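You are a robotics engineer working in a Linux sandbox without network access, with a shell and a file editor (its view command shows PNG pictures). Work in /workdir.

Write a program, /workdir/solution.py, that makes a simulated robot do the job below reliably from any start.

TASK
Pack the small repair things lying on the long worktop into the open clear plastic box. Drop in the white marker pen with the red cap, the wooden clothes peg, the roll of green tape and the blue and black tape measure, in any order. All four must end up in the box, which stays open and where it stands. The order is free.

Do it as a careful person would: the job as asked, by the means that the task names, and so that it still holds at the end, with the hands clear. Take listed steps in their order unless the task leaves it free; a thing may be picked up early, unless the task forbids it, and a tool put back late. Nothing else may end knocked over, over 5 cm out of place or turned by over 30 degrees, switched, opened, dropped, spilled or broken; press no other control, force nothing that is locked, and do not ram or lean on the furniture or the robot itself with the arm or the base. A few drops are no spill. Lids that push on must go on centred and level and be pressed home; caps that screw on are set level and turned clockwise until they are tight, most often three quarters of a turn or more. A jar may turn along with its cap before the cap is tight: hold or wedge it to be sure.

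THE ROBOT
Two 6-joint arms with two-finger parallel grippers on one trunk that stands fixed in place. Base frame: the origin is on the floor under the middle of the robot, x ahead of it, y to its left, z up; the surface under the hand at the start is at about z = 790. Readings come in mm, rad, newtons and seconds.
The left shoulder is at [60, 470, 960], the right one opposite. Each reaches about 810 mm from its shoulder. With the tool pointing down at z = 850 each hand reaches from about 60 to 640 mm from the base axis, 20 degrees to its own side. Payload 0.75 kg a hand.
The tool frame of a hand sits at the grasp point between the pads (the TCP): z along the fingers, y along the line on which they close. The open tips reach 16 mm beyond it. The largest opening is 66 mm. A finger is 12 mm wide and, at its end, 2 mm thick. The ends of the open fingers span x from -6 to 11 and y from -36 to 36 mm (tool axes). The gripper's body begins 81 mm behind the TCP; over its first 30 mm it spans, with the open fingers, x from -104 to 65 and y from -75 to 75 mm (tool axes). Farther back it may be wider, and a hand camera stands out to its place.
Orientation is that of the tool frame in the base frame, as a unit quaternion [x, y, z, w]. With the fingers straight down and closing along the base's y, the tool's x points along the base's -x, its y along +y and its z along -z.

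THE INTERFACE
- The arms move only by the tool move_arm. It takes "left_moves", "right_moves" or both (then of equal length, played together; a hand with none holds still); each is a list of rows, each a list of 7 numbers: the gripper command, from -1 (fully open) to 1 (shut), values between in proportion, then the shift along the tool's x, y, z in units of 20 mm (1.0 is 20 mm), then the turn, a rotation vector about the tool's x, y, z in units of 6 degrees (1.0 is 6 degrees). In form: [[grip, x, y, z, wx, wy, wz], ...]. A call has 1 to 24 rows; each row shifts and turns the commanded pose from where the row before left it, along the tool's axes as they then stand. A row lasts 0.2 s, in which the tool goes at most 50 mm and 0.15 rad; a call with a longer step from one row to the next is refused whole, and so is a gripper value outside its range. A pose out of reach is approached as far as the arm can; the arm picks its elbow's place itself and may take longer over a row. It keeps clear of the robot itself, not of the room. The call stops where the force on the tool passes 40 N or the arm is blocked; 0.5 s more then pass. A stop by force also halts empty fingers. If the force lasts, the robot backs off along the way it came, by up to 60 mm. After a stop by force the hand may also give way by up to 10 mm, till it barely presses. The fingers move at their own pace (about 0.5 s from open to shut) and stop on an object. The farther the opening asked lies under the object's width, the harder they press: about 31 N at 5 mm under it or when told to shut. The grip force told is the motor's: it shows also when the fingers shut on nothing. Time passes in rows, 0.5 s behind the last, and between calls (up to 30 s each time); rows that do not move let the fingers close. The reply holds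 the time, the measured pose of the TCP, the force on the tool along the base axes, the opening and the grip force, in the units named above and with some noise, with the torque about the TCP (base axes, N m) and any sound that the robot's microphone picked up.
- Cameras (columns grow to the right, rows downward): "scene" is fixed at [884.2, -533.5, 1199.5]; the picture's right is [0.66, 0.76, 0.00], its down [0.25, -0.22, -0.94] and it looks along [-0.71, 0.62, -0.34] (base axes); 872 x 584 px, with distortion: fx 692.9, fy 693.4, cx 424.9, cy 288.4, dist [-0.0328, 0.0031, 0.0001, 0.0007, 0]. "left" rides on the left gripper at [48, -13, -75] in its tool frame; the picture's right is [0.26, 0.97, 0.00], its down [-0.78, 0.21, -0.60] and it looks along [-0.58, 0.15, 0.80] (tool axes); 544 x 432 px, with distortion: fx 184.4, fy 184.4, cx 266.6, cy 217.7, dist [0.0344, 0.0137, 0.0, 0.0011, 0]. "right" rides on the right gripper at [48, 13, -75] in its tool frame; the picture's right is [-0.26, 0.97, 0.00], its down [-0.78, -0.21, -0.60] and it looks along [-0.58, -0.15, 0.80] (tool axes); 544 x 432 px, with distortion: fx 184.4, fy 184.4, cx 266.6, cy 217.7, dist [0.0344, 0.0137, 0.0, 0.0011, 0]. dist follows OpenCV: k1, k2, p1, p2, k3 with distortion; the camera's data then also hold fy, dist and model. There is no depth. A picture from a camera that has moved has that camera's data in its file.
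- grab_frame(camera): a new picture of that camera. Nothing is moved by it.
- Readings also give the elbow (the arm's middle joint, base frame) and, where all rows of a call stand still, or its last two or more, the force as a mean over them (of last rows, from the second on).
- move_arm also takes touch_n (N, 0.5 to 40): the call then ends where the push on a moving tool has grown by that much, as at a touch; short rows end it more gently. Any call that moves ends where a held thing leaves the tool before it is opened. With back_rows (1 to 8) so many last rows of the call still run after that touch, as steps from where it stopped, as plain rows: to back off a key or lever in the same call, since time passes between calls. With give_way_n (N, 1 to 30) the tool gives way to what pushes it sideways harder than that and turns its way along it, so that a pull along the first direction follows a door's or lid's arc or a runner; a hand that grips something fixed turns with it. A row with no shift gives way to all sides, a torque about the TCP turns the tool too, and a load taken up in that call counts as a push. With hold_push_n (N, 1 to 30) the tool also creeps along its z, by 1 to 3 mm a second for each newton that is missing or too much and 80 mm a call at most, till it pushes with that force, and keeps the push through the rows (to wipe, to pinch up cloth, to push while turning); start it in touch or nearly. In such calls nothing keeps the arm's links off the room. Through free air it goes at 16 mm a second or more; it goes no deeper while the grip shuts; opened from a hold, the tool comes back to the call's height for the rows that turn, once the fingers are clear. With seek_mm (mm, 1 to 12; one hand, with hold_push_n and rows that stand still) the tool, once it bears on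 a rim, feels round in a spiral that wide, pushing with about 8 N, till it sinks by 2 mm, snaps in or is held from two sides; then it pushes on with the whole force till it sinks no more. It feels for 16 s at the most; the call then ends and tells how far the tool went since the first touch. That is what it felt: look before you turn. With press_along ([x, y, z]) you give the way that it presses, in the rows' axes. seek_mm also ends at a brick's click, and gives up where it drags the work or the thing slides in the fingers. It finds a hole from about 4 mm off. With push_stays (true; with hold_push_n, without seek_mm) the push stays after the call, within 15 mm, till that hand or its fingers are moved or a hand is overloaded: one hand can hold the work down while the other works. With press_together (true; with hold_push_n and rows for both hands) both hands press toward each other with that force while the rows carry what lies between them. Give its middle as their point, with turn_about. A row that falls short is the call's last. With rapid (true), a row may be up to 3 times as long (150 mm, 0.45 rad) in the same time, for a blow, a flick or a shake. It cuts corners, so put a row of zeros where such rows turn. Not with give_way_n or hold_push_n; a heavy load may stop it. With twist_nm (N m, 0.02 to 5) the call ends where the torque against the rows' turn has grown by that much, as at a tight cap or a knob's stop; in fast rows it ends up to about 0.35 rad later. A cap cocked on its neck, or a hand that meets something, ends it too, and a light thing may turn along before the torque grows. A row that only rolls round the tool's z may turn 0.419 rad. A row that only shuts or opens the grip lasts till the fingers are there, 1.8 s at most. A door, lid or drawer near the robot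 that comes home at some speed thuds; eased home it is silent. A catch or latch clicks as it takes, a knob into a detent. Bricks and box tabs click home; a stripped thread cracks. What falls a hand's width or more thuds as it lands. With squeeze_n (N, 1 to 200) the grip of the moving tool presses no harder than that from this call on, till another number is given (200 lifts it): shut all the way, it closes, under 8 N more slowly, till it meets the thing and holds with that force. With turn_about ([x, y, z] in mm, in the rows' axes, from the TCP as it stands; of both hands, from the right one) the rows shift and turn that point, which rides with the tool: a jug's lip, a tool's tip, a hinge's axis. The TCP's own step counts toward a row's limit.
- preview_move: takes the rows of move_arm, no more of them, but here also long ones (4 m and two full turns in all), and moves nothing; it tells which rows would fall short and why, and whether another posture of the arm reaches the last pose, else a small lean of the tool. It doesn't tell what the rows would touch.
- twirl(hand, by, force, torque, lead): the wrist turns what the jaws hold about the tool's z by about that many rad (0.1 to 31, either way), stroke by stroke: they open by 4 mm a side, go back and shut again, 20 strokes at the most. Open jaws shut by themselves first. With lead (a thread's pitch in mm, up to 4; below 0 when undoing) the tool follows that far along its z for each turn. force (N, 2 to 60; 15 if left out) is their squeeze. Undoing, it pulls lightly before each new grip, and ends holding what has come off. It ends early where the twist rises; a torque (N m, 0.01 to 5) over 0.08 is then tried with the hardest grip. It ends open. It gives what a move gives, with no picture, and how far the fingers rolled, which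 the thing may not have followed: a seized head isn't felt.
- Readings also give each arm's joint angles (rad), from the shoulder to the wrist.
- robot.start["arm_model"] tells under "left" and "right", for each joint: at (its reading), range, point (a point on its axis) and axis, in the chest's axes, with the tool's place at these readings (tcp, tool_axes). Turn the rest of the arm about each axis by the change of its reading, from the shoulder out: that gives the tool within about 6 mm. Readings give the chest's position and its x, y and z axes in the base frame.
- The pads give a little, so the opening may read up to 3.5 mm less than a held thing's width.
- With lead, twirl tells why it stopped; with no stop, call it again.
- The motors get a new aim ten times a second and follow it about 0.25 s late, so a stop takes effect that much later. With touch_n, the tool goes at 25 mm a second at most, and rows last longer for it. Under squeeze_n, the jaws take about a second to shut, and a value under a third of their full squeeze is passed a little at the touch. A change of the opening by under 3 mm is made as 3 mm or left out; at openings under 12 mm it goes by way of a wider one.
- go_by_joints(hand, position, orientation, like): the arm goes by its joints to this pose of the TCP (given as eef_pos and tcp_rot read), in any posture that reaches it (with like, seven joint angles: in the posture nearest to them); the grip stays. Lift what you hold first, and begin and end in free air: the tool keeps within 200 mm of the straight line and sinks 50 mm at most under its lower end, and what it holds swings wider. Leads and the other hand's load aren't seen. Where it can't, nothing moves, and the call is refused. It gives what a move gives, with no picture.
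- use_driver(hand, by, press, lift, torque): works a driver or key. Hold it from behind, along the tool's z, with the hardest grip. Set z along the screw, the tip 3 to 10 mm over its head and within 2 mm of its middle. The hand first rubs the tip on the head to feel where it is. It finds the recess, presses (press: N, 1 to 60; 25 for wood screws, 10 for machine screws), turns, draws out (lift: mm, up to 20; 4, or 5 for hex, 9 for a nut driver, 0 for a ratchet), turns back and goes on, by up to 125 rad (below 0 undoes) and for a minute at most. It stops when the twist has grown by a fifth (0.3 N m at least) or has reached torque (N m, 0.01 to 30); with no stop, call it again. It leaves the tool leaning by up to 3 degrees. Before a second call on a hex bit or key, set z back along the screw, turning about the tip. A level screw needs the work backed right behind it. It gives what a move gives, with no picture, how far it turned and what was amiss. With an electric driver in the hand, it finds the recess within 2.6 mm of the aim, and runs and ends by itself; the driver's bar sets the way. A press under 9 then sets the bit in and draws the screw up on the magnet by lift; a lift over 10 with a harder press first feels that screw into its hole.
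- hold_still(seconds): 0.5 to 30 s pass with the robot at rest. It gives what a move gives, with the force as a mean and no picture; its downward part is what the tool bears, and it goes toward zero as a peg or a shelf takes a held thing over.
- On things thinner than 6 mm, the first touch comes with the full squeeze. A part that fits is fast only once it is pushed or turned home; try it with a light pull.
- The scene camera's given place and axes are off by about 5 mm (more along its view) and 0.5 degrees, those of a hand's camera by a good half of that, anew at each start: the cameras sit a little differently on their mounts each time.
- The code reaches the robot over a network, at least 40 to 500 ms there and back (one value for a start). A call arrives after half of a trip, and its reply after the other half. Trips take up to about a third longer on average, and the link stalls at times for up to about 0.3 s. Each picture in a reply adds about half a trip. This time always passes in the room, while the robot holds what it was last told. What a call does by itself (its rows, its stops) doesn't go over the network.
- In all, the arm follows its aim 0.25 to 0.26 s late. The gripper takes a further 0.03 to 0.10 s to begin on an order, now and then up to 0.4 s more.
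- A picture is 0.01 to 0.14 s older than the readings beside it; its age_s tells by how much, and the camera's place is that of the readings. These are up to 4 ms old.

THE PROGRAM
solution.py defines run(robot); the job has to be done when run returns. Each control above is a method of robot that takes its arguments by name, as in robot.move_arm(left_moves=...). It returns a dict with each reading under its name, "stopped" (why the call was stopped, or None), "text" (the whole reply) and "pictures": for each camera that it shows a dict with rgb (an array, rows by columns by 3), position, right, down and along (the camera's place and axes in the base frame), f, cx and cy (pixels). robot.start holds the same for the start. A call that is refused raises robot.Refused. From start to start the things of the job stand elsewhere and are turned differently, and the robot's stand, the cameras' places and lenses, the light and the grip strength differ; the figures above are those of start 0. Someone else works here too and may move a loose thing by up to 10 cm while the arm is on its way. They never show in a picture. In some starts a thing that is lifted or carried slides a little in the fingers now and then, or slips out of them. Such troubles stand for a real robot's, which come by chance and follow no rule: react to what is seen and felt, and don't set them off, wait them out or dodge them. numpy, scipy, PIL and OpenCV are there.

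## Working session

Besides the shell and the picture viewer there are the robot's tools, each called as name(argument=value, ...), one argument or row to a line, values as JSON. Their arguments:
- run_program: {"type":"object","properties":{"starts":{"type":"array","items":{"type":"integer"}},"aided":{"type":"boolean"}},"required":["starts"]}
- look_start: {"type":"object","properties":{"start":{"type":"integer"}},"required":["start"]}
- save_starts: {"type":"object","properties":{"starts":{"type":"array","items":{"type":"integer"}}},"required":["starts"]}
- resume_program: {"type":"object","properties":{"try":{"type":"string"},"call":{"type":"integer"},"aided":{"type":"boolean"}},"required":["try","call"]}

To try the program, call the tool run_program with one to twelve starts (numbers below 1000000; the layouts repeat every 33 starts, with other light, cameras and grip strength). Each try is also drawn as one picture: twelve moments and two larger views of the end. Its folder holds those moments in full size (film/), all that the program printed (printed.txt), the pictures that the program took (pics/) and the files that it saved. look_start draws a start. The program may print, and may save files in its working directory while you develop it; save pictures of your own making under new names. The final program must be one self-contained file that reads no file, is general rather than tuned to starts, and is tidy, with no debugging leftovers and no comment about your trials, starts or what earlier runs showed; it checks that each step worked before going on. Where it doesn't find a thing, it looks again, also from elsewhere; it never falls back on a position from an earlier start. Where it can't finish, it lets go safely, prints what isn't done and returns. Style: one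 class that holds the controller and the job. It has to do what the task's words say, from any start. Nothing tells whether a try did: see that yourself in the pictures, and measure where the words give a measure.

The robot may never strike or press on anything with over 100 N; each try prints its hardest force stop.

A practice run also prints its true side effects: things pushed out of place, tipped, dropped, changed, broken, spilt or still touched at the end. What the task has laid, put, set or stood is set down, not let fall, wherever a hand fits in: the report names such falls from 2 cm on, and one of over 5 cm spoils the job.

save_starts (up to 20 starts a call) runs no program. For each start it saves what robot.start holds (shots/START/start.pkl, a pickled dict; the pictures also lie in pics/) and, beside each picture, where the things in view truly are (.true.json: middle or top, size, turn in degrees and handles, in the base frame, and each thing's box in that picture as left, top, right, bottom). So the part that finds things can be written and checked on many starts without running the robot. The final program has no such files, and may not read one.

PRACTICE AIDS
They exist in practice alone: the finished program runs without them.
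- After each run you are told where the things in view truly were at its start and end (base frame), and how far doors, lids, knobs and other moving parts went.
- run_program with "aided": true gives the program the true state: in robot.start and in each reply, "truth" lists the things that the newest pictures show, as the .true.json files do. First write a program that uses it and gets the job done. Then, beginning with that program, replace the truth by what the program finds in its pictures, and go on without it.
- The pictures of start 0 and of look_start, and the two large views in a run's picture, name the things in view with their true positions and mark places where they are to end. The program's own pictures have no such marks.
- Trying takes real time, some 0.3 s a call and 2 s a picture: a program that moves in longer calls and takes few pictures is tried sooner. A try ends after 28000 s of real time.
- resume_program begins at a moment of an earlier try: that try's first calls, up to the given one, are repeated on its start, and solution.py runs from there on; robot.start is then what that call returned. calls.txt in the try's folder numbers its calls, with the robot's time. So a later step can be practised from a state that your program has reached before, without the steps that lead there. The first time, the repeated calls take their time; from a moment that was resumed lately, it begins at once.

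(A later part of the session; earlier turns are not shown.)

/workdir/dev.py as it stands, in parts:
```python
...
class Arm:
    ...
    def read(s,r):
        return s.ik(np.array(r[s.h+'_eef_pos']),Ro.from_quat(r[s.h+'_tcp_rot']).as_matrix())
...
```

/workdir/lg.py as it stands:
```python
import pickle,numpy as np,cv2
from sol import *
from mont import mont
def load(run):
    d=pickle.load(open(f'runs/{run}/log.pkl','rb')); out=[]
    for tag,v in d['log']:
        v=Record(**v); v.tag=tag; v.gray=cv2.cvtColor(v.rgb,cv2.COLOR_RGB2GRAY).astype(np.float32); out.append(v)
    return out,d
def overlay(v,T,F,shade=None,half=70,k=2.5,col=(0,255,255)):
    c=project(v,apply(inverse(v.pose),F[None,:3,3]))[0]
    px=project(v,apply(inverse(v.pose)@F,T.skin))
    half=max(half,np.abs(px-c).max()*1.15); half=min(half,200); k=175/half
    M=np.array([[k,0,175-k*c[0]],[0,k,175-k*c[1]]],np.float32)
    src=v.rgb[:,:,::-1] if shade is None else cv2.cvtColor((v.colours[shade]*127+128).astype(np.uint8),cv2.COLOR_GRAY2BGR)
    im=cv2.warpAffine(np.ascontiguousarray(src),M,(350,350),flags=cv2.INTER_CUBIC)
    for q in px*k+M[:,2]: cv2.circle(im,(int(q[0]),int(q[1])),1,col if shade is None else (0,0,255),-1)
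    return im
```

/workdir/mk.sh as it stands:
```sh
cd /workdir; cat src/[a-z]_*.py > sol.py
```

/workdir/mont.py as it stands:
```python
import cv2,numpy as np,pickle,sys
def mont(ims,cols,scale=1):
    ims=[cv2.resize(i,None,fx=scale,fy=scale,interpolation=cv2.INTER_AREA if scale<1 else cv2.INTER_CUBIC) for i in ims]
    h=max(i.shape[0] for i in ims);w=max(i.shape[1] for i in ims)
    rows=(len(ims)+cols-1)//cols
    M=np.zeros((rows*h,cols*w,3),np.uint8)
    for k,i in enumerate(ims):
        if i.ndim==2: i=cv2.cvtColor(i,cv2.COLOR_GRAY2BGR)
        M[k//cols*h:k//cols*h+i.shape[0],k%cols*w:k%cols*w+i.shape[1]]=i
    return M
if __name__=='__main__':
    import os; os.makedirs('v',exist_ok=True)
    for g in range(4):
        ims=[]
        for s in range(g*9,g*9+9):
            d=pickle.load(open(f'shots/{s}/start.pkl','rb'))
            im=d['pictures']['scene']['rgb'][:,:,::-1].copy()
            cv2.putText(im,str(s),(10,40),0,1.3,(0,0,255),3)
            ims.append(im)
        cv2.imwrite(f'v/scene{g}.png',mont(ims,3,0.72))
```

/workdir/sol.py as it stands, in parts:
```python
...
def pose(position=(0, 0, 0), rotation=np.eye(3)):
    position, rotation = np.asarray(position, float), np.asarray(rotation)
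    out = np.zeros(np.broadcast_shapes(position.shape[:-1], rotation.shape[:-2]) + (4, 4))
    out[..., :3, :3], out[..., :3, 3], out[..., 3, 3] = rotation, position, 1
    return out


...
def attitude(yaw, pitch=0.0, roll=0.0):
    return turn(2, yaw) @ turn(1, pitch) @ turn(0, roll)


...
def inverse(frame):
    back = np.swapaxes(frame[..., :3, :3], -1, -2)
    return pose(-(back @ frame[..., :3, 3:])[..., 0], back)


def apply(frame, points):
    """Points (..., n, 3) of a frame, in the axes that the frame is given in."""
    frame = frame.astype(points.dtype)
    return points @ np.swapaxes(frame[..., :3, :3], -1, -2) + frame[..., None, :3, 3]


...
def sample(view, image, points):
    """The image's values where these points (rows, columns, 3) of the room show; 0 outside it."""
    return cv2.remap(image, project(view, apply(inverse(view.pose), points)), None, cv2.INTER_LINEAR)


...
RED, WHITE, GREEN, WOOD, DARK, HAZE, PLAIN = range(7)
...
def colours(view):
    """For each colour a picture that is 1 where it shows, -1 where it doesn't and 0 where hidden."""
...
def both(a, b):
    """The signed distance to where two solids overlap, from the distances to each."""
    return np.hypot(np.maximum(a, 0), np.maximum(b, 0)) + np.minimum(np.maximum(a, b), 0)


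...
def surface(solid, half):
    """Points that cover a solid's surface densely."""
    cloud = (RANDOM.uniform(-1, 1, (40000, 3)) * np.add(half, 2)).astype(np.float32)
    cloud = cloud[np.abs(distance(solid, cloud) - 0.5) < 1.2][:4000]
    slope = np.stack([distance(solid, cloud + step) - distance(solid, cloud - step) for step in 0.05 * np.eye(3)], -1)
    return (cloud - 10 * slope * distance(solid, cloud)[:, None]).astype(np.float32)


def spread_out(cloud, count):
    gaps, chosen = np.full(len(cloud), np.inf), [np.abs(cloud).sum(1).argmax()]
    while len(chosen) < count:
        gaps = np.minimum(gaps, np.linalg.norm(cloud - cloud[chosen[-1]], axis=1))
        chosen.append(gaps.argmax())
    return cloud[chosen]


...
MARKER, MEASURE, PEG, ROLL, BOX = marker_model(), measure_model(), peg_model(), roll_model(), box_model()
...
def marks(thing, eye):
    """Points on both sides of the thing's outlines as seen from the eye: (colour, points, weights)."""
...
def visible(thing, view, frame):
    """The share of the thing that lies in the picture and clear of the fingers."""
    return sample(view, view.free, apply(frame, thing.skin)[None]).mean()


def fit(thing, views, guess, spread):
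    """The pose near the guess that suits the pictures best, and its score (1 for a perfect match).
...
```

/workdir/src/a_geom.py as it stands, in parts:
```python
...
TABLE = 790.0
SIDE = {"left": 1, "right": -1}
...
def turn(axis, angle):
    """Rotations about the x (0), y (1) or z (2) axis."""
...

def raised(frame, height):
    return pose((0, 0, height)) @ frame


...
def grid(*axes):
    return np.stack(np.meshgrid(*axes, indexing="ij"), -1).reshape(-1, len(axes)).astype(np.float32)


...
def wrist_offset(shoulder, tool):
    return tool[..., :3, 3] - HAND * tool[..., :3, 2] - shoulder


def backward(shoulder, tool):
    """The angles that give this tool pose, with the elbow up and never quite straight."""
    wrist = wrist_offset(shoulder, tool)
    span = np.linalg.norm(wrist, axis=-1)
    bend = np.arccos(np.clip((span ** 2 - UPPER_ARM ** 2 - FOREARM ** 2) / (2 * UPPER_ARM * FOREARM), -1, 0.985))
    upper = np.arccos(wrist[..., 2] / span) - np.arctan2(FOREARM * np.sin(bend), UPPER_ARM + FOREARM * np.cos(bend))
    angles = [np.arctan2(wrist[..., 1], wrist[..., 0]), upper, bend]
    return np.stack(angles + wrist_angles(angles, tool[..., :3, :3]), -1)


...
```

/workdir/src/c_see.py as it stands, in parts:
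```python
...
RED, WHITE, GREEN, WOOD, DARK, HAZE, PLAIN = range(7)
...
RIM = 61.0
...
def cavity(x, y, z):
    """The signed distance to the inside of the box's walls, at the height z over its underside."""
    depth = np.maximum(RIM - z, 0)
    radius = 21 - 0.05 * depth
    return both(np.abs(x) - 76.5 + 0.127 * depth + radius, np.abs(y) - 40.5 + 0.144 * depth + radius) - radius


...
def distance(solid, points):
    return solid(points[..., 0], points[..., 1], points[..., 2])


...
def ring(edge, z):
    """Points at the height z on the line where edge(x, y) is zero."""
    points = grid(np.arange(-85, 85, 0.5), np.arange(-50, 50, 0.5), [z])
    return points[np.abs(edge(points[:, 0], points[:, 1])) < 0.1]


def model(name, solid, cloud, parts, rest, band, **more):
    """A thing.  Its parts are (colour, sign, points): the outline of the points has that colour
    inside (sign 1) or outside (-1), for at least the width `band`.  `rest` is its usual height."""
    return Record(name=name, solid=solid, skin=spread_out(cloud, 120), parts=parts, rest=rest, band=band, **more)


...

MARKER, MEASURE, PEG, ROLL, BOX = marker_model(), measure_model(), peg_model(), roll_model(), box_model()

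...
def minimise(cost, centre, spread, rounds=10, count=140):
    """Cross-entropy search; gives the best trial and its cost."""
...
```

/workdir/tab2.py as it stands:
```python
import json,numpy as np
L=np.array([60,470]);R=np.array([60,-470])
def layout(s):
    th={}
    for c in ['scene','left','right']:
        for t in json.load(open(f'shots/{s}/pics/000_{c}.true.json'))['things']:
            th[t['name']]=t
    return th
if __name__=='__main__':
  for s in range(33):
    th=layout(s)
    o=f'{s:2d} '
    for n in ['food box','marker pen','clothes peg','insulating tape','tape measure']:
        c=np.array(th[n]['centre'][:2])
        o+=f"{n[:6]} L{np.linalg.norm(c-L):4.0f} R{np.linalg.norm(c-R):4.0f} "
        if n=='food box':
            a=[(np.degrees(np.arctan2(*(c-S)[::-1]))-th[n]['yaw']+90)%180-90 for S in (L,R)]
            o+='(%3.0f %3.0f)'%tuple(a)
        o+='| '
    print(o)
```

View /workdir/v/a.png

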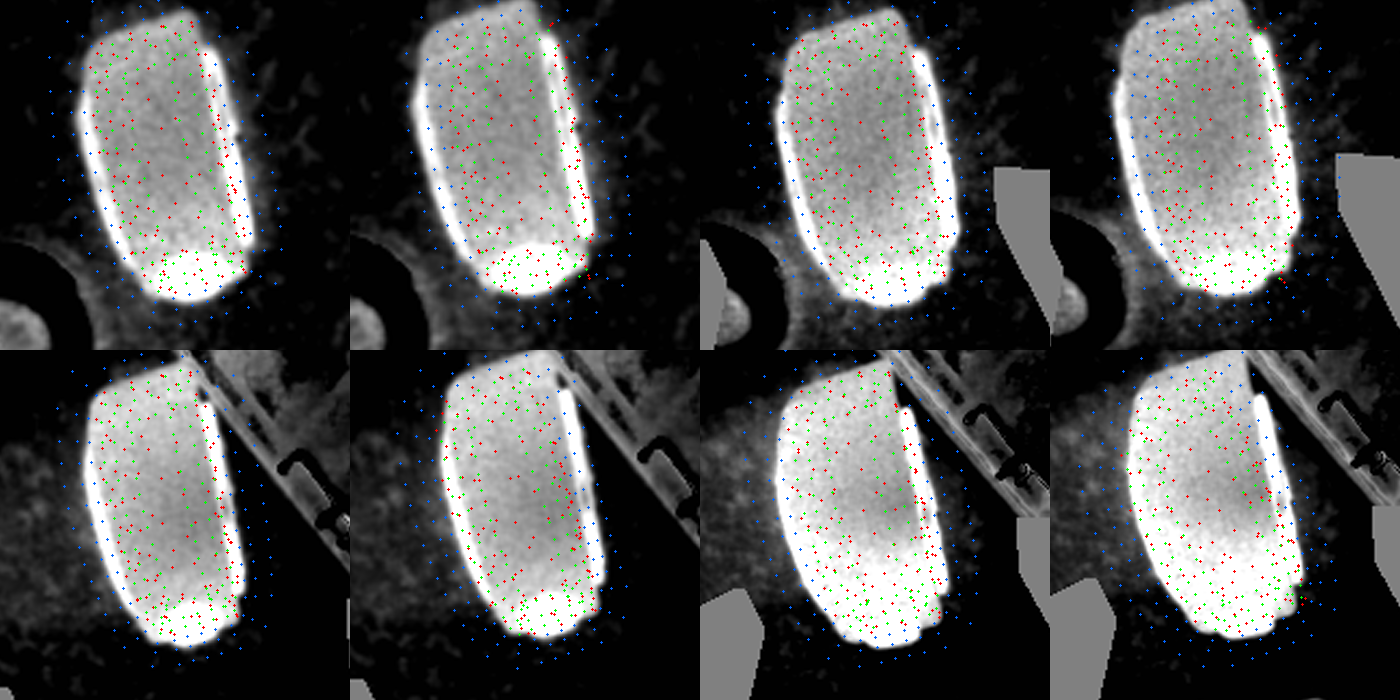

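```bash
cd /workdir; cat > fm.py <<'E'
from lg import *
import sol,glob
from tab2 import layout
D=[]
for r in sorted(glob.glob('runs/00[89]_*')):
    V,d=load(r[5:]); t=layout(int(r.split('start')[1]))['tape measure']
    for v in V: v.colours=colours(v)
    F=pose(t['centre'],attitude(np.radians(t['yaw'])))
    V=[v for v in V if visible(MEASURE,v,F)>0.6]
    F,_=fit(MEASURE,V,F,(3,3,0,0,0,0)); D.append((V,F))
def mk(R,k,top,hy,dr,dy,dz):
    def solid(x,y,z):
        case = both(both(np.hypot(x * (1 + k/1000 * np.minimum(z-top, 0)), np.maximum(z-top, 0)) - R, -33 - z), np.abs(y) - hy)
        return np.minimum(case, both(np.hypot(x, z-dz) - dr, np.abs(y) - dy))
    sol.RANDOM=np.random.default_rng(0)
    c=surface(solid,(38,20,37)); return Record(parts=[(DARK,1,c)],band=4,skin=spread_out(c,120))
def sc(*x):
    T=mk(*x); tot=0;n=0
    for V,F in D:
        for v in V:
            for c,p,w in marks(T,(inverse(F)@v.pose)[:3,3]): tot+=(sample(v,v.colours[c],apply(F,p)[None])@w)[0]
            n+=1
    return tot/n
x=[33,1.5,0,14,27,16,0]
for it in range(2):
  for k in range(7):
    r=[(sc(*x[:k],x[k]+d,*x[k+1:]),x[k]+d) for d in (-2,-1,-.5,0,.5,1,2)]; x[k]=max(r)[1]
  print(max(r),x)
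E
python fm.py
```

```text
(np.float32(0.4255324), 2) [34, 1.0, 0.5, 16, 29, 18, 2]
(np.float32(0.4397416), 2) [33.5, 1.0, 0.0, 15, 28, 18.5, 2]
```

```bash
cd /workdir; python - <<'E'
s=open('src/c_see.py').read()
a=s.index('def model(name'); b=s.index('MARKER, MEASURE, PEG, ROLL, BOX =')
s=s[:a]+'''def model(name, solid, cloud, parts, **facts):
    """A thing, in its own axes with z up.

    parts: (colour, sign, points); the outline of the points has that colour inside (sign 1) or
    outside (-1) for at least the width `band`.  rest: the height of its origin on the worktop.
    sure: the least score of a true fit.  width: what the fingers shut on.  gap: how far they open
    for it.  wall: how far aside of the middle it is gripped.  low, high: the limits of a grip's
    shift along it, the height of the fingertips over its middle, and the tool's pitch and roll.
    """
    return Record(name=name, solid=solid, skin=spread_out(cloud, 110), parts=parts, **{"wall": 0.0, **facts})


def marker_model():
    def solid(x, y, z):
        return both(np.hypot(y, z) - 8.8, np.abs(x) - 67.5)

    cloud = surface(solid, (67.5, 9, 9))
    x = cloud[:, 0]
    parts = [(WHITE, 1, cloud[(x > -60) & (x < 18)]), (RED, 1, cloud[x > 20]), (RED, 1, cloud[x < -60])]
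    return model("marker pen", solid, cloud, parts, band=6, rest=9.0, sure=0.42, width=17.6, gap=40,
                 low=(-30, -7, -0.6, -0.1), high=(30, -5, 0.6, 0.1))


def measure_model():
    cloud = surface(measure_solid, (35, 16, 33))
    return model("tape measure", measure_solid, cloud, [(DARK, 1, cloud * np.float32([1, 1.12, 1]))], band=10,
                 rest=33.0, sure=0.38, width=32, gap=58, low=(-8, -2, -0.6, -0.01), high=(8, 12, 0.6, 0.01))


def peg_model():
    def solid(x, y, z):
        return both(both(np.abs(x) - 36, np.abs(y) - 6), np.abs(z) - 5)

    cloud = surface(solid, (36, 6, 5))
    return model("clothes peg", solid, cloud, [(WOOD, 1, cloud)], band=5, rest=5.0, sure=0.38, width=12, gap=34,
                 low=(-6, -3.5, -0.55, -0.02), high=(18, -1, 0.55, 0.02))


def roll_model():
    def solid(x, y, z):
        return both(np.abs(np.hypot(x, y) - 23.5) - 7.5, np.abs(z) - 9.5)

    cloud = surface(solid, (31, 31, 9.5))
    core = ring(lambda x, y: np.hypot(x, y) - 18.5, 9.5)
    return model("roll of tape", solid, cloud, [(GREEN, 1, cloud), (GREEN, -1, core)], band=8, rest=9.5, sure=0.5,
                 width=18, gap=38, wall=23.5, low=(-3, -4, -0.3, -0.03), high=(3, -1, 0.3, 0.03))


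def box_model():
    rim = np.vstack([ring(lambda x, y: cavity(x, y, RIM) - 3.6, z) for z in (RIM - 5, RIM)])
    cloud = np.vstack([rim, ring(lambda x, y: cavity(x, y, 2) - 1.5, 2)])
    return model("box", box_solid, cloud, [(HAZE, 1, rim), (HAZE, 1, cloud)], band=9, rest=0.0, sure=0.17)


'''+s[b:]
open('src/c_see.py','w').write(s)
E
cat > src/d_plan.py <<'E'
# ---------------------------------------------------------------------------------------- planning

FINGERTIP = np.array([3.5, 0, 16])
CLUTTER_TOP = TABLE + 100  # how high the other things on the worktop may stand
REACH = 595.0  # from the shoulder to the wrist
RELEASE = 7.0  # how much wider the fingers open to let go in the box


def finger_points(width):
    z = np.arange(16, -81, -4.0)
    levels = [-80, -60, -50, -40, -20, 0, 16]
    back, front = np.interp(z, levels, [-22, -22, -27, -27, -18, -9, -3]), np.interp(z, levels, [22, 22, 25, 25, 20, 14, 10])
    thick = np.interp(z, levels, [25, 25, 27, 26, 19, 9, 2])
    outer = [np.column_stack([x, width / 2 + thick, z]) for x in (back, front)]
    inner = [np.column_stack([x, np.full_like(z, width / 2), z])[:7] for x in (back, front)]
    finger = np.vstack(outer + inner)
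    return np.vstack([finger, finger * (1, -1, 1)]).astype(np.float32)


BODY_POINTS = np.vstack([grid([-27, 0, 27], np.linspace(-76, 76, 7), [-78]), grid([45, 68], [-28, 0, 28], [-72]),
                         grid([-104, -80, -55], [-25, 25], [-90]), grid([-104, 45], [-30, 30], [-130])])


def excess(value, limit=0.0):
    return np.maximum(value - limit, 0)


def clearance(points, obstacles):
    """How far each stack of points stays from the things, each of which counts down to the worktop."""
    least = np.full(points.shape[:-2], 99.0)
    for thing, frame in obstacles:
        lifted = points.copy()
        lifted[..., 2] = np.maximum(points[..., 2], frame[2, 3])
        least = np.minimum(least, distance(thing.solid, apply(inverse(frame), lifted)).min(-1))
    return least


def near(obstacles, frame, radius=230):
    return [(thing, other) for thing, other in obstacles if np.linalg.norm((other - frame)[:2, 3]) < radius]


def tool_cost(arm, tool, width, obstacles, lift):
    """The cost of a tool pose: reach (also when lifted), posture, and nearness to anything."""
    shoulder = arm.shoulder + arm.shift
    span = np.linalg.norm(wrist_offset(shoulder, raised(tool, lift)), axis=-1)
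    twist, pitch, roll = np.abs(backward(shoulder, tool) - arm.bias).T[3:]
    lean = np.arccos(np.clip(-tool[:, 2, 2], -1, 1))
    cost = 0.5 * excess(span, REACH - 2) ** 2 + 12 * lean ** 2 + 100 * excess(lean, 0.6) + 0.6 * roll
    cost += 300 * (excess(roll, 2.7) + excess(twist, 1.3) + excess(0.45, pitch) + excess(pitch, 2.0))
    fingers, body = apply(tool, finger_points(width)), apply(tool, BODY_POINTS)
    cost += 2 * excess(4.5, clearance(fingers, obstacles)) ** 2 + 4 * excess(TABLE + 2, fingers[..., 2].min(1)) ** 2
    cost += excess(9, clearance(body, obstacles)) ** 2 + excess(TABLE + 25, body[..., 2].min(1)) ** 2
    behind = body[..., 0] - tool[:, None, 0, 3] - 30
    return cost + 0.5 * excess(np.minimum(behind, CLUTTER_TOP - body[..., 2])).max(1)


def grip_pose(thing, grips):
    """The tool in the thing's axes, for grips (spin, shift, tip height, pitch, roll)."""
    spin, shift, height, pitch, roll = np.moveaxis(grips, -1, 0)
    tips = pose(np.stack([shift, np.full_like(shift, thing.wall), height], -1), turn(0, roll) @ turn(1, np.pi + pitch))
    return pose(rotation=turn(2, spin)) @ tips @ pose(-FINGERTIP)


def pick_cost(arm, thing, frame, grips, obstacles):
    low, high = np.array(thing.low), np.array(thing.high)
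    off = (2 * grips[:, 1:] - low - high) / (high - low)
    tool = frame @ grip_pose(thing, grips)
    return (tool_cost(arm, tool, thing.gap, near(obstacles, frame) + [(thing, frame)], 40)
            + (off ** 2) @ (3, 1, 2, 1) + 60 * (excess(np.abs(off), 1) ** 2).sum(1))


def place_pose(base, places):
    """The thing in the room, for places (x, y, z, yaw, pitch, roll) over the base."""
    return base @ pose(places[..., :3], attitude(*np.moveaxis(places[..., 3:], -1, 0)))


def box_cost(arm, thing, grip, box, places, obstacles):
    """The cost of letting go in the box: low, clear of everything, and leaving room for the rest."""
    frames = place_pose(box, places)
    x, y, z, _, pitch, roll = places.T
    skin, obstacles = apply(frames, thing.skin), near(obstacles, box)
    lift = excess(TABLE + RIM + 6, skin[..., 2].min(1))
    cost = tool_cost(arm, frames @ grip, thing.width + RELEASE, obstacles, lift)
    cost += z - thing.rest + 1.5 * excess(3.5, clearance(skin, obstacles)) ** 2
    cost += 5 * excess(cavity(*np.moveaxis(apply(inverse(box), skin)[..., :2], -1, 0), RIM).max(1), -3) ** 2
    if thing is MARKER:
        return cost + excess(15, np.abs(y)) + 40 * pitch ** 2
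    if thing is MEASURE:
        return cost + 0.6 * excess(33, np.abs(x)) + 200 * (pitch ** 2 + roll ** 2)
    return cost + 20 * (pitch ** 2 + roll ** 2)


def table_cost(arm, other, thing, grip, places, obstacles, front):
    """The cost of setting the thing down on the worktop where the other arm can take it."""
    frames = place_pose(np.eye(4), places)
    skin = apply(frames, thing.skin)
    cost = tool_cost(arm, frames @ grip, thing.gap, obstacles, 40) + 0.05 * excess(35, clearance(skin, obstacles)) ** 2
    cost += 0.2 * excess(front + 25, skin[..., 0].min(1)) ** 2 + 0.2 * excess(skin[..., 0].max(1), front + 230) ** 2
    cost += 0.2 * excess(np.linalg.norm(places[:, :2] - other.shoulder[:2], axis=1), 520)
    return cost + 8 * (places[:, 2] - TABLE - thing.rest - 1) ** 2 + 2000 * (places[:, 4:] ** 2).sum(1)


def best_of(cost, starts, spread, keep=3):
    """Search briefly from each start, then thoroughly from the most promising."""
    for rounds, count, share, kept in ((5, 70, 1.0, keep), (18, 140, 0.6, 1)):
        found = sorted((minimise(cost, start, np.multiply(spread, share), rounds, count) for start in starts),
                       key=lambda result: result[1])
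        starts = [trial for trial, _ in found[:kept]]
    return found[0]


PLACE_SPREAD = (8, 6, 8, 0.08, 0.08, 0.15)


def box_starts(thing):
    ends = [(0, -10), (0, 10)] if thing is MARKER else [(x, y) for x in (-30, 30) for y in (-8, 8)]
    yaws = np.arange(4) * np.pi / 2 if thing is ROLL else (0, np.pi)
    return [(x, y, thing.rest + 22, yaw, 0, 0) for x, y in ends for yaw in yaws]


def grip_starts(thing):
    middle = np.add(thing.low, thing.high) / 2
    spins = np.arange(4) * np.pi / 2 if thing is ROLL else (0, np.pi)
    return [(spin, *middle) for spin in spins], (0.3 * (thing is ROLL), *(thing.high - middle) / 1.5)


def plan_packing(arm, thing, frame, box, obstacles):
    """The grip with which this arm best takes the thing from its pose into the box, and the cost."""
    def cost(trials):
        grips, places = trials[:, :5], trials[:, 5:].copy()
        if thing is ROLL:
            grip = grip_pose(thing, grips * (0, 1, 1, 1, 1))
        else:
            grip = grip_pose(thing, grips)
        return pick_cost(arm, thing, frame, grips, obstacles) + box_cost(arm, thing, grip, box, places, obstacles)

    grips, spread = grip_starts(thing)
    trial, lowest = best_of(cost, [grip + place for grip in grips for place in box_starts(thing)], spread + PLACE_SPREAD)
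    return trial, lowest


E
python - <<'E'
s=open('/workdir/src/a_geom.py').read()
s=s.replace('''def raised(frame, height):
    return pose((0, 0, height)) @ frame''','''def raised(frame, height):
    return pose(np.multiply.outer(height, (0, 0, 1))) @ frame''').replace("-1, 0.985))","-1, 0.969))")
open('/workdir/src/a_geom.py','w').write(s)
E
sh mk.sh; cat > pl.py <<'E'
from lg import *
from tab2 import layout
import time,sys
N={'marker pen':MARKER,'tape measure':MEASURE,'clothes peg':PEG,'insulating tape':ROLL,'food box':BOX}
arms={h:Record(shoulder=np.array([60,470.*s,960]),shift=np.zeros(3),bias=np.zeros(6)) for h,s in SIDE.items()}
for s in eval(sys.argv[1]):
    L=layout(s); W={n:pose((*L[n]['centre'][:2],790+T.rest),attitude(np.radians(L[n]['yaw']))) for n,T in N.items()}
    box=W['food box']; out=f'{s:2d} '; t0=time.time()
    for n,T in list(N.items())[:4]:
        obs=[(N[k],F) for k,F in W.items() if k!=n]; res=[]
        for h,a in arms.items():
            F=W[n]; relay=np.linalg.norm(F[:2,3]-a.shoulder[:2])>700
            if relay: F=pose((340,-70*SIDE[h]*-1,790+T.rest),attitude(0.))
            tr,c=plan_packing(a,T,F,box,[o for o in obs if not relay or np.linalg.norm((o[1]-box)[:2,3])<70])
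            res.append((c+15*relay,h[0].upper() if relay else h[0],tr,c))
        res.sort(key=lambda r:r[0]); _,h,tr,c=res[0]
        G=grip_pose(T,tr[:5]*((0,1,1,1,1) if T is ROLL else 1)); P=place_pose(box,tr[5:]); tool=P@G
        fc=clearance(apply(tool[None],finger_points(T.width+RELEASE)),obs)[0]; sk=clearance(apply(P[None],T.skin),obs)[0]
        d=np.arange(0,50,1.); fall=d[np.argmax(clearance(apply(raised(P,-d),T.skin),obs)<0)]
        W[n]=raised(P,-fall+1)
        out+=f"| {h}{c:3.0f}({res[1][3]:3.0f}) {tr[5]:3.0f},{tr[6]:3.0f} h{tr[7]-T.rest-2:2.0f} f{fall:2.0f} l{np.degrees(np.arccos(-tool[2,2])):2.0f} c{fc:.0f}/{sk:.0f} "
    print(out,round(time.time()-t0),flush=True)
E
export OMP_NUM_THREADS=1; (python pl.py "range(0,33,2)" > v/p1.txt &  python pl.py "range(1,33,2)" > v/p2.txt; wait); sort -n v/p1.txt v/p2.txt
```

```text
 0 | l 19( 24)  -0,-15 h13 f12 l18 c4/3 | r 15(303) -33,  8 h 7 f 5 l19 c5/3 | l 35( 55)  21,-15 h25 f 4 l22 c5/3 | L 41( 57)  36,  4 h30 f 4 l26 c7/3  9
 1 | l 18( 32)   0,-11 h 8 f 8 l12 c4/3 | l 23( 29)  27, 13 h14 f14 l 2 c4/3 | l 30( 31) -26,-10 h22 f 4 l13 c7/3 | r 40( 56) -40,  4 h29 f 3 l22 c6/3  8
 2 | l 18( 29)   0,-12 h 9 f 7 l13 c4/3 | l 18( 24) -30, 13 h11 f10 l 3 c4/3 | R 45(135)  29,-16 h31 f 4 l34 c4/3 | r 55( 44)  36,  5 h37 f 4 l34 c10/3  9
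 3 | l 19( 27)   0,-12 h12 f 9 l14 c4/3 | l 21( 87) -33, 13 h16 f16 l 8 c4/3 | l 34( 46)  33, -7 h26 f 4 l16 c6/3 | r 57( 81)  42, -5 h45 f 4 l28 c4/3  10
 4 | l 31( 18)   0,-13 h17 f12 l19 c4/4 | r 20( 21) -30,  9 h 7 f 4 l14 c8/3 | l 56( 44)  36, -8 h35 f 3 l33 c4/2 | r 61( 76)  38, -6 h52 f 5 l12 c4/3  9
 5 | l 16( 31)   0,-13 h 9 f 4 l14 c4/3 | l 12( 29) -31, 10 h 4 f 4 l11 c4/3 | l 34( 68)  25,-11 h29 f 4 l 6 c4/3 | L 43( 69)  35,  4 h38 f 4 l12 c5/3  9
 6 | l 38( 41)   1, 15 h27 f23 l24 c5/3 | r 14( 23)  30,-10 h 4 f 3 l 8 c4/3 | R 34( 79) -22,  9 h30 f 4 l 9 c4/3 | r 46( 77) -41,  1 h43 f 6 l 9 c4/3  9
 7 | l 22( 26)   0, 15 h17 f17 l19 c4/3 | r 17( 23)  30,-10 h 5 f 5 l18 c6/3 | l 37( 56) -32, 15 h23 f 4 l24 c5/3 | L 38( 65) -37, -4 h26 f 4 l27 c8/3  8
 8 | R 18( 42)   0,-12 h10 f 7 l13 c4/3 | r 28( 43) -31, 11 h11 f10 l26 c5/3 | R 31( 56)  27,-11 h28 f 4 l 4 c5/3 | r 41( 62)  36,  4 h36 f 4 l11 c4/3  9
 9 | l 20( 22)   0, 15 h14 f11 l17 c4/3 | r 10( 23)  31,-10 h 4 f 4 l 7 c5/3 | l 36( 33) -31, 10 h27 f 4 l18 c5/3 | r 46( 42) -41,  4 h41 f 4 l13 c4/3  8
10 | l 21(174)  -0,-15 h15 f10 l16 c4/3 | l 15( 42)  28, 10 h 5 f 3 l12 c4/3 | R 33(145) -15,-14 h28 f 4 l 9 c4/3 | r 41( 57) -39,  3 h35 f 4 l16 c5/3  10
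11 | l 32( 25)  -0, 17 h25 f22 l27 c4/4 | r  8( 42)  33, -9 h 5 f 4 l12 c5/3 | l 40( 39) -32, 14 h28 f 4 l26 c4/3 | r 55( 43) -33,  4 h43 f 4 l27 c5/3  9
12 | l 22( 25)  -1,-13 h13 f10 l15 c4/3 | r 13( 22)  28, 12 h 4 f 3 l 4 c4/3 | l 34(3701) -27, -8 h27 f 4 l20 c4/3 | r 41( 45) -39,  4 h36 f 4 l10 c4/3  9
13 | l 26( 20)   0, 15 h17 f17 l19 c4/3 | r 11( 25)  30,-10 h 4 f 4 l 4 c4/3 | l 30( 25) -31, 14 h22 f 4 l16 c5/3 | r 40( 34) -38,  4 h35 f 3 l14 c4/3  9
14 | l 25( 35)  -1, 14 h18 f15 l22 c4/3 | l 16(4001)  33,-10 h 7 f 5 l20 c5/3 | l 41( 61) -22, 13 h28 f 4 l28 c4/3 | L 52( 69) -34, -3 h37 f 4 l33 c9/3  9
15 | l 18( 33)  -0, 12 h10 f11 l12 c4/3 | r 25(339)  33,-10 h18 f 5 l22 c5/3 | l 25( 68) -32,  6 h21 f 4 l11 c5/3 | L 36( 73) -37, -4 h30 f 4 l15 c4/3  8
16 | R 21( 55)   0,-12 h11 f 7 l14 c4/3 | r 28( 54) -32, 11 h18 f17 l26 c5/3 | R 34(2401)  30, -7 h28 f 4 l13 c7/3 | r 47( 56)  41, -5 h42 f 4 l 7 c4/3  8
17 | l 31( 16)   1, 16 h21 f19 l25 c4/3 | r 10( 28)  30,-10 h 4 f 3 l 4 c4/3 | l 38( 28) -26, 16 h25 f 4 l23 c4/3 | r 40( 38) -37, -3 h32 f 4 l17 c4/3  8
18 | l 21( 17)  -0,-15 h13 f14 l17 c4/3 | r 20( 21) -29, 10 h 5 f 5 l28 c4/3 | l 27( 28)  30, -7 h20 f 4 l10 c5/3 | r 41( 74)  39,  3 h30 f 3 l22 c5/3  7
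19 | R 18( 80)   1, 14 h11 f 5 l15 c4/3 | l 35(292) -33, -9 h12 f 8 l37 c5/3 | R 35(173)  20, 10 h30 f 4 l13 c7/3 | r 44( 95)  41, -5 h40 f 7 l12 c4/3  8
20 | l 18( 21)  -0,-14 h11 f 9 l15 c4/3 | r 11( 19) -32, 10 h 4 f 3 l 5 c4/3 | l 31( 32)  30, -5 h25 f 4 l11 c5/3 | r 39( 39)  36,  4 h34 f 4 l12 c4/3  9
21 | l 31( 45)  -2,-15 h21 f16 l24 c4/3 | l 30( 35)  35, 11 h20 f 5 l22 c4/3 | l 48( 46) -35,-11 h32 f 4 l31 c4/2 | r 59( 51) -39,  6 h46 f 4 l29 c14/3  8
22 | l 20( 39)   0, 11 h10 f 9 l12 c4/3 | l 22( 29) -30,-13 h17 f17 l 2 c5/3 | l 28( 31)  28,  5 h23 f 4 l13 c6/3 | r 43(112)  39, -4 h33 f 4 l20 c6/3  10
23 | l 19( 59)   0, 14 h13 f13 l16 c4/3 | l 18( 39)  28,-11 h 8 f 6 l 9 c4/3 | l 31( 67) -29, 14 h23 f 4 l19 c6/3 | L 39( 83) -39, -3 h28 f 4 l24 c6/3  8
24 | l 22( 17)  -0, 13 h15 f14 l19 c4/3 | l 18( 19) -30,-12 h 8 f 6 l12 c5/3 | l 34( 25)  26, 13 h26 f 4 l25 c4/3 | r 39( 47)  38, -4 h33 f 4 l14 c4/3  9
25 | l 22( 38)   0, -7 h 9 f 7 l 7 c4/3 | l 24( 51) -33,  9 h20 f 4 l 2 c7/3 | l 33( 57)  33,-18 h26 f 5 l15 c4/3 | r 60( 91)  32, -5 h47 f 4 l32 c16/3  7
26 | l 30( 28)  -1,-15 h22 f17 l27 c4/3 | r 25( 27) -30, 12 h13 f12 l20 c4/3 | l 32( 50)  29,-13 h24 f 4 l24 c5/3 | L 37( 54)  39,  2 h29 f 4 l23 c5/3  9
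27 | R 18( 43)  -0, 12 h11 f 9 l13 c4/3 | r 20( 33)  33,-12 h16 f16 l 9 c5/3 | R 28( 44) -14,  9 h24 f 4 l 6 c5/3 | r 38( 41) -38, -4 h31 f 4 l16 c5/3  8
28 | l 34( 20)  -2, 15 h23 f18 l29 c4/3 | r 17( 31)  33, -7 h 9 f 9 l19 c5/4 | R 34( 63) -21, 13 h29 f 4 l 6 c5/3 | r 43( 61) -34, -4 h39 f 4 l10 c5/3  9
29 | l 24( 18)   0, 15 h14 f13 l20 c4/3 | r  9( 32)  31,-10 h 4 f 3 l 3 c4/3 | l 31( 32) -32,  8 h23 f 4 l16 c5/3 | r 39( 39) -36, -3 h32 f 4 l17 c4/3  10
30 | l 26( 19)   0, 15 h16 f16 l18 c4/3 | r 15( 17)  31,-10 h 7 f 6 l19 c4/3 | l 26( 30) -32,  9 h21 f 4 l14 c7/3 | r 39( 36) -36, -3 h29 f 4 l24 c6/3  9
31 | l 53(371)  -0, 10 h32 f19 l34 c4/3 | r 22( 33)  35,-10 h 9 f 7 l28 c5/3 | R 53(101) -35,-19 h41 f12 l27 c6/3 | r 51( 82) -39,  5 h42 f 4 l22 c5/3  8
32 | l 19( 24)  -1, 13 h10 f 4 l15 c4/3 | r 19( 21)  29,-11 h10 f10 l20 c5/3 | l 35( 39) -25,  9 h31 f 4 l 9 c5/3 | r 54( 46) -34,  5 h46 f 4 l25 c5/3  10
```

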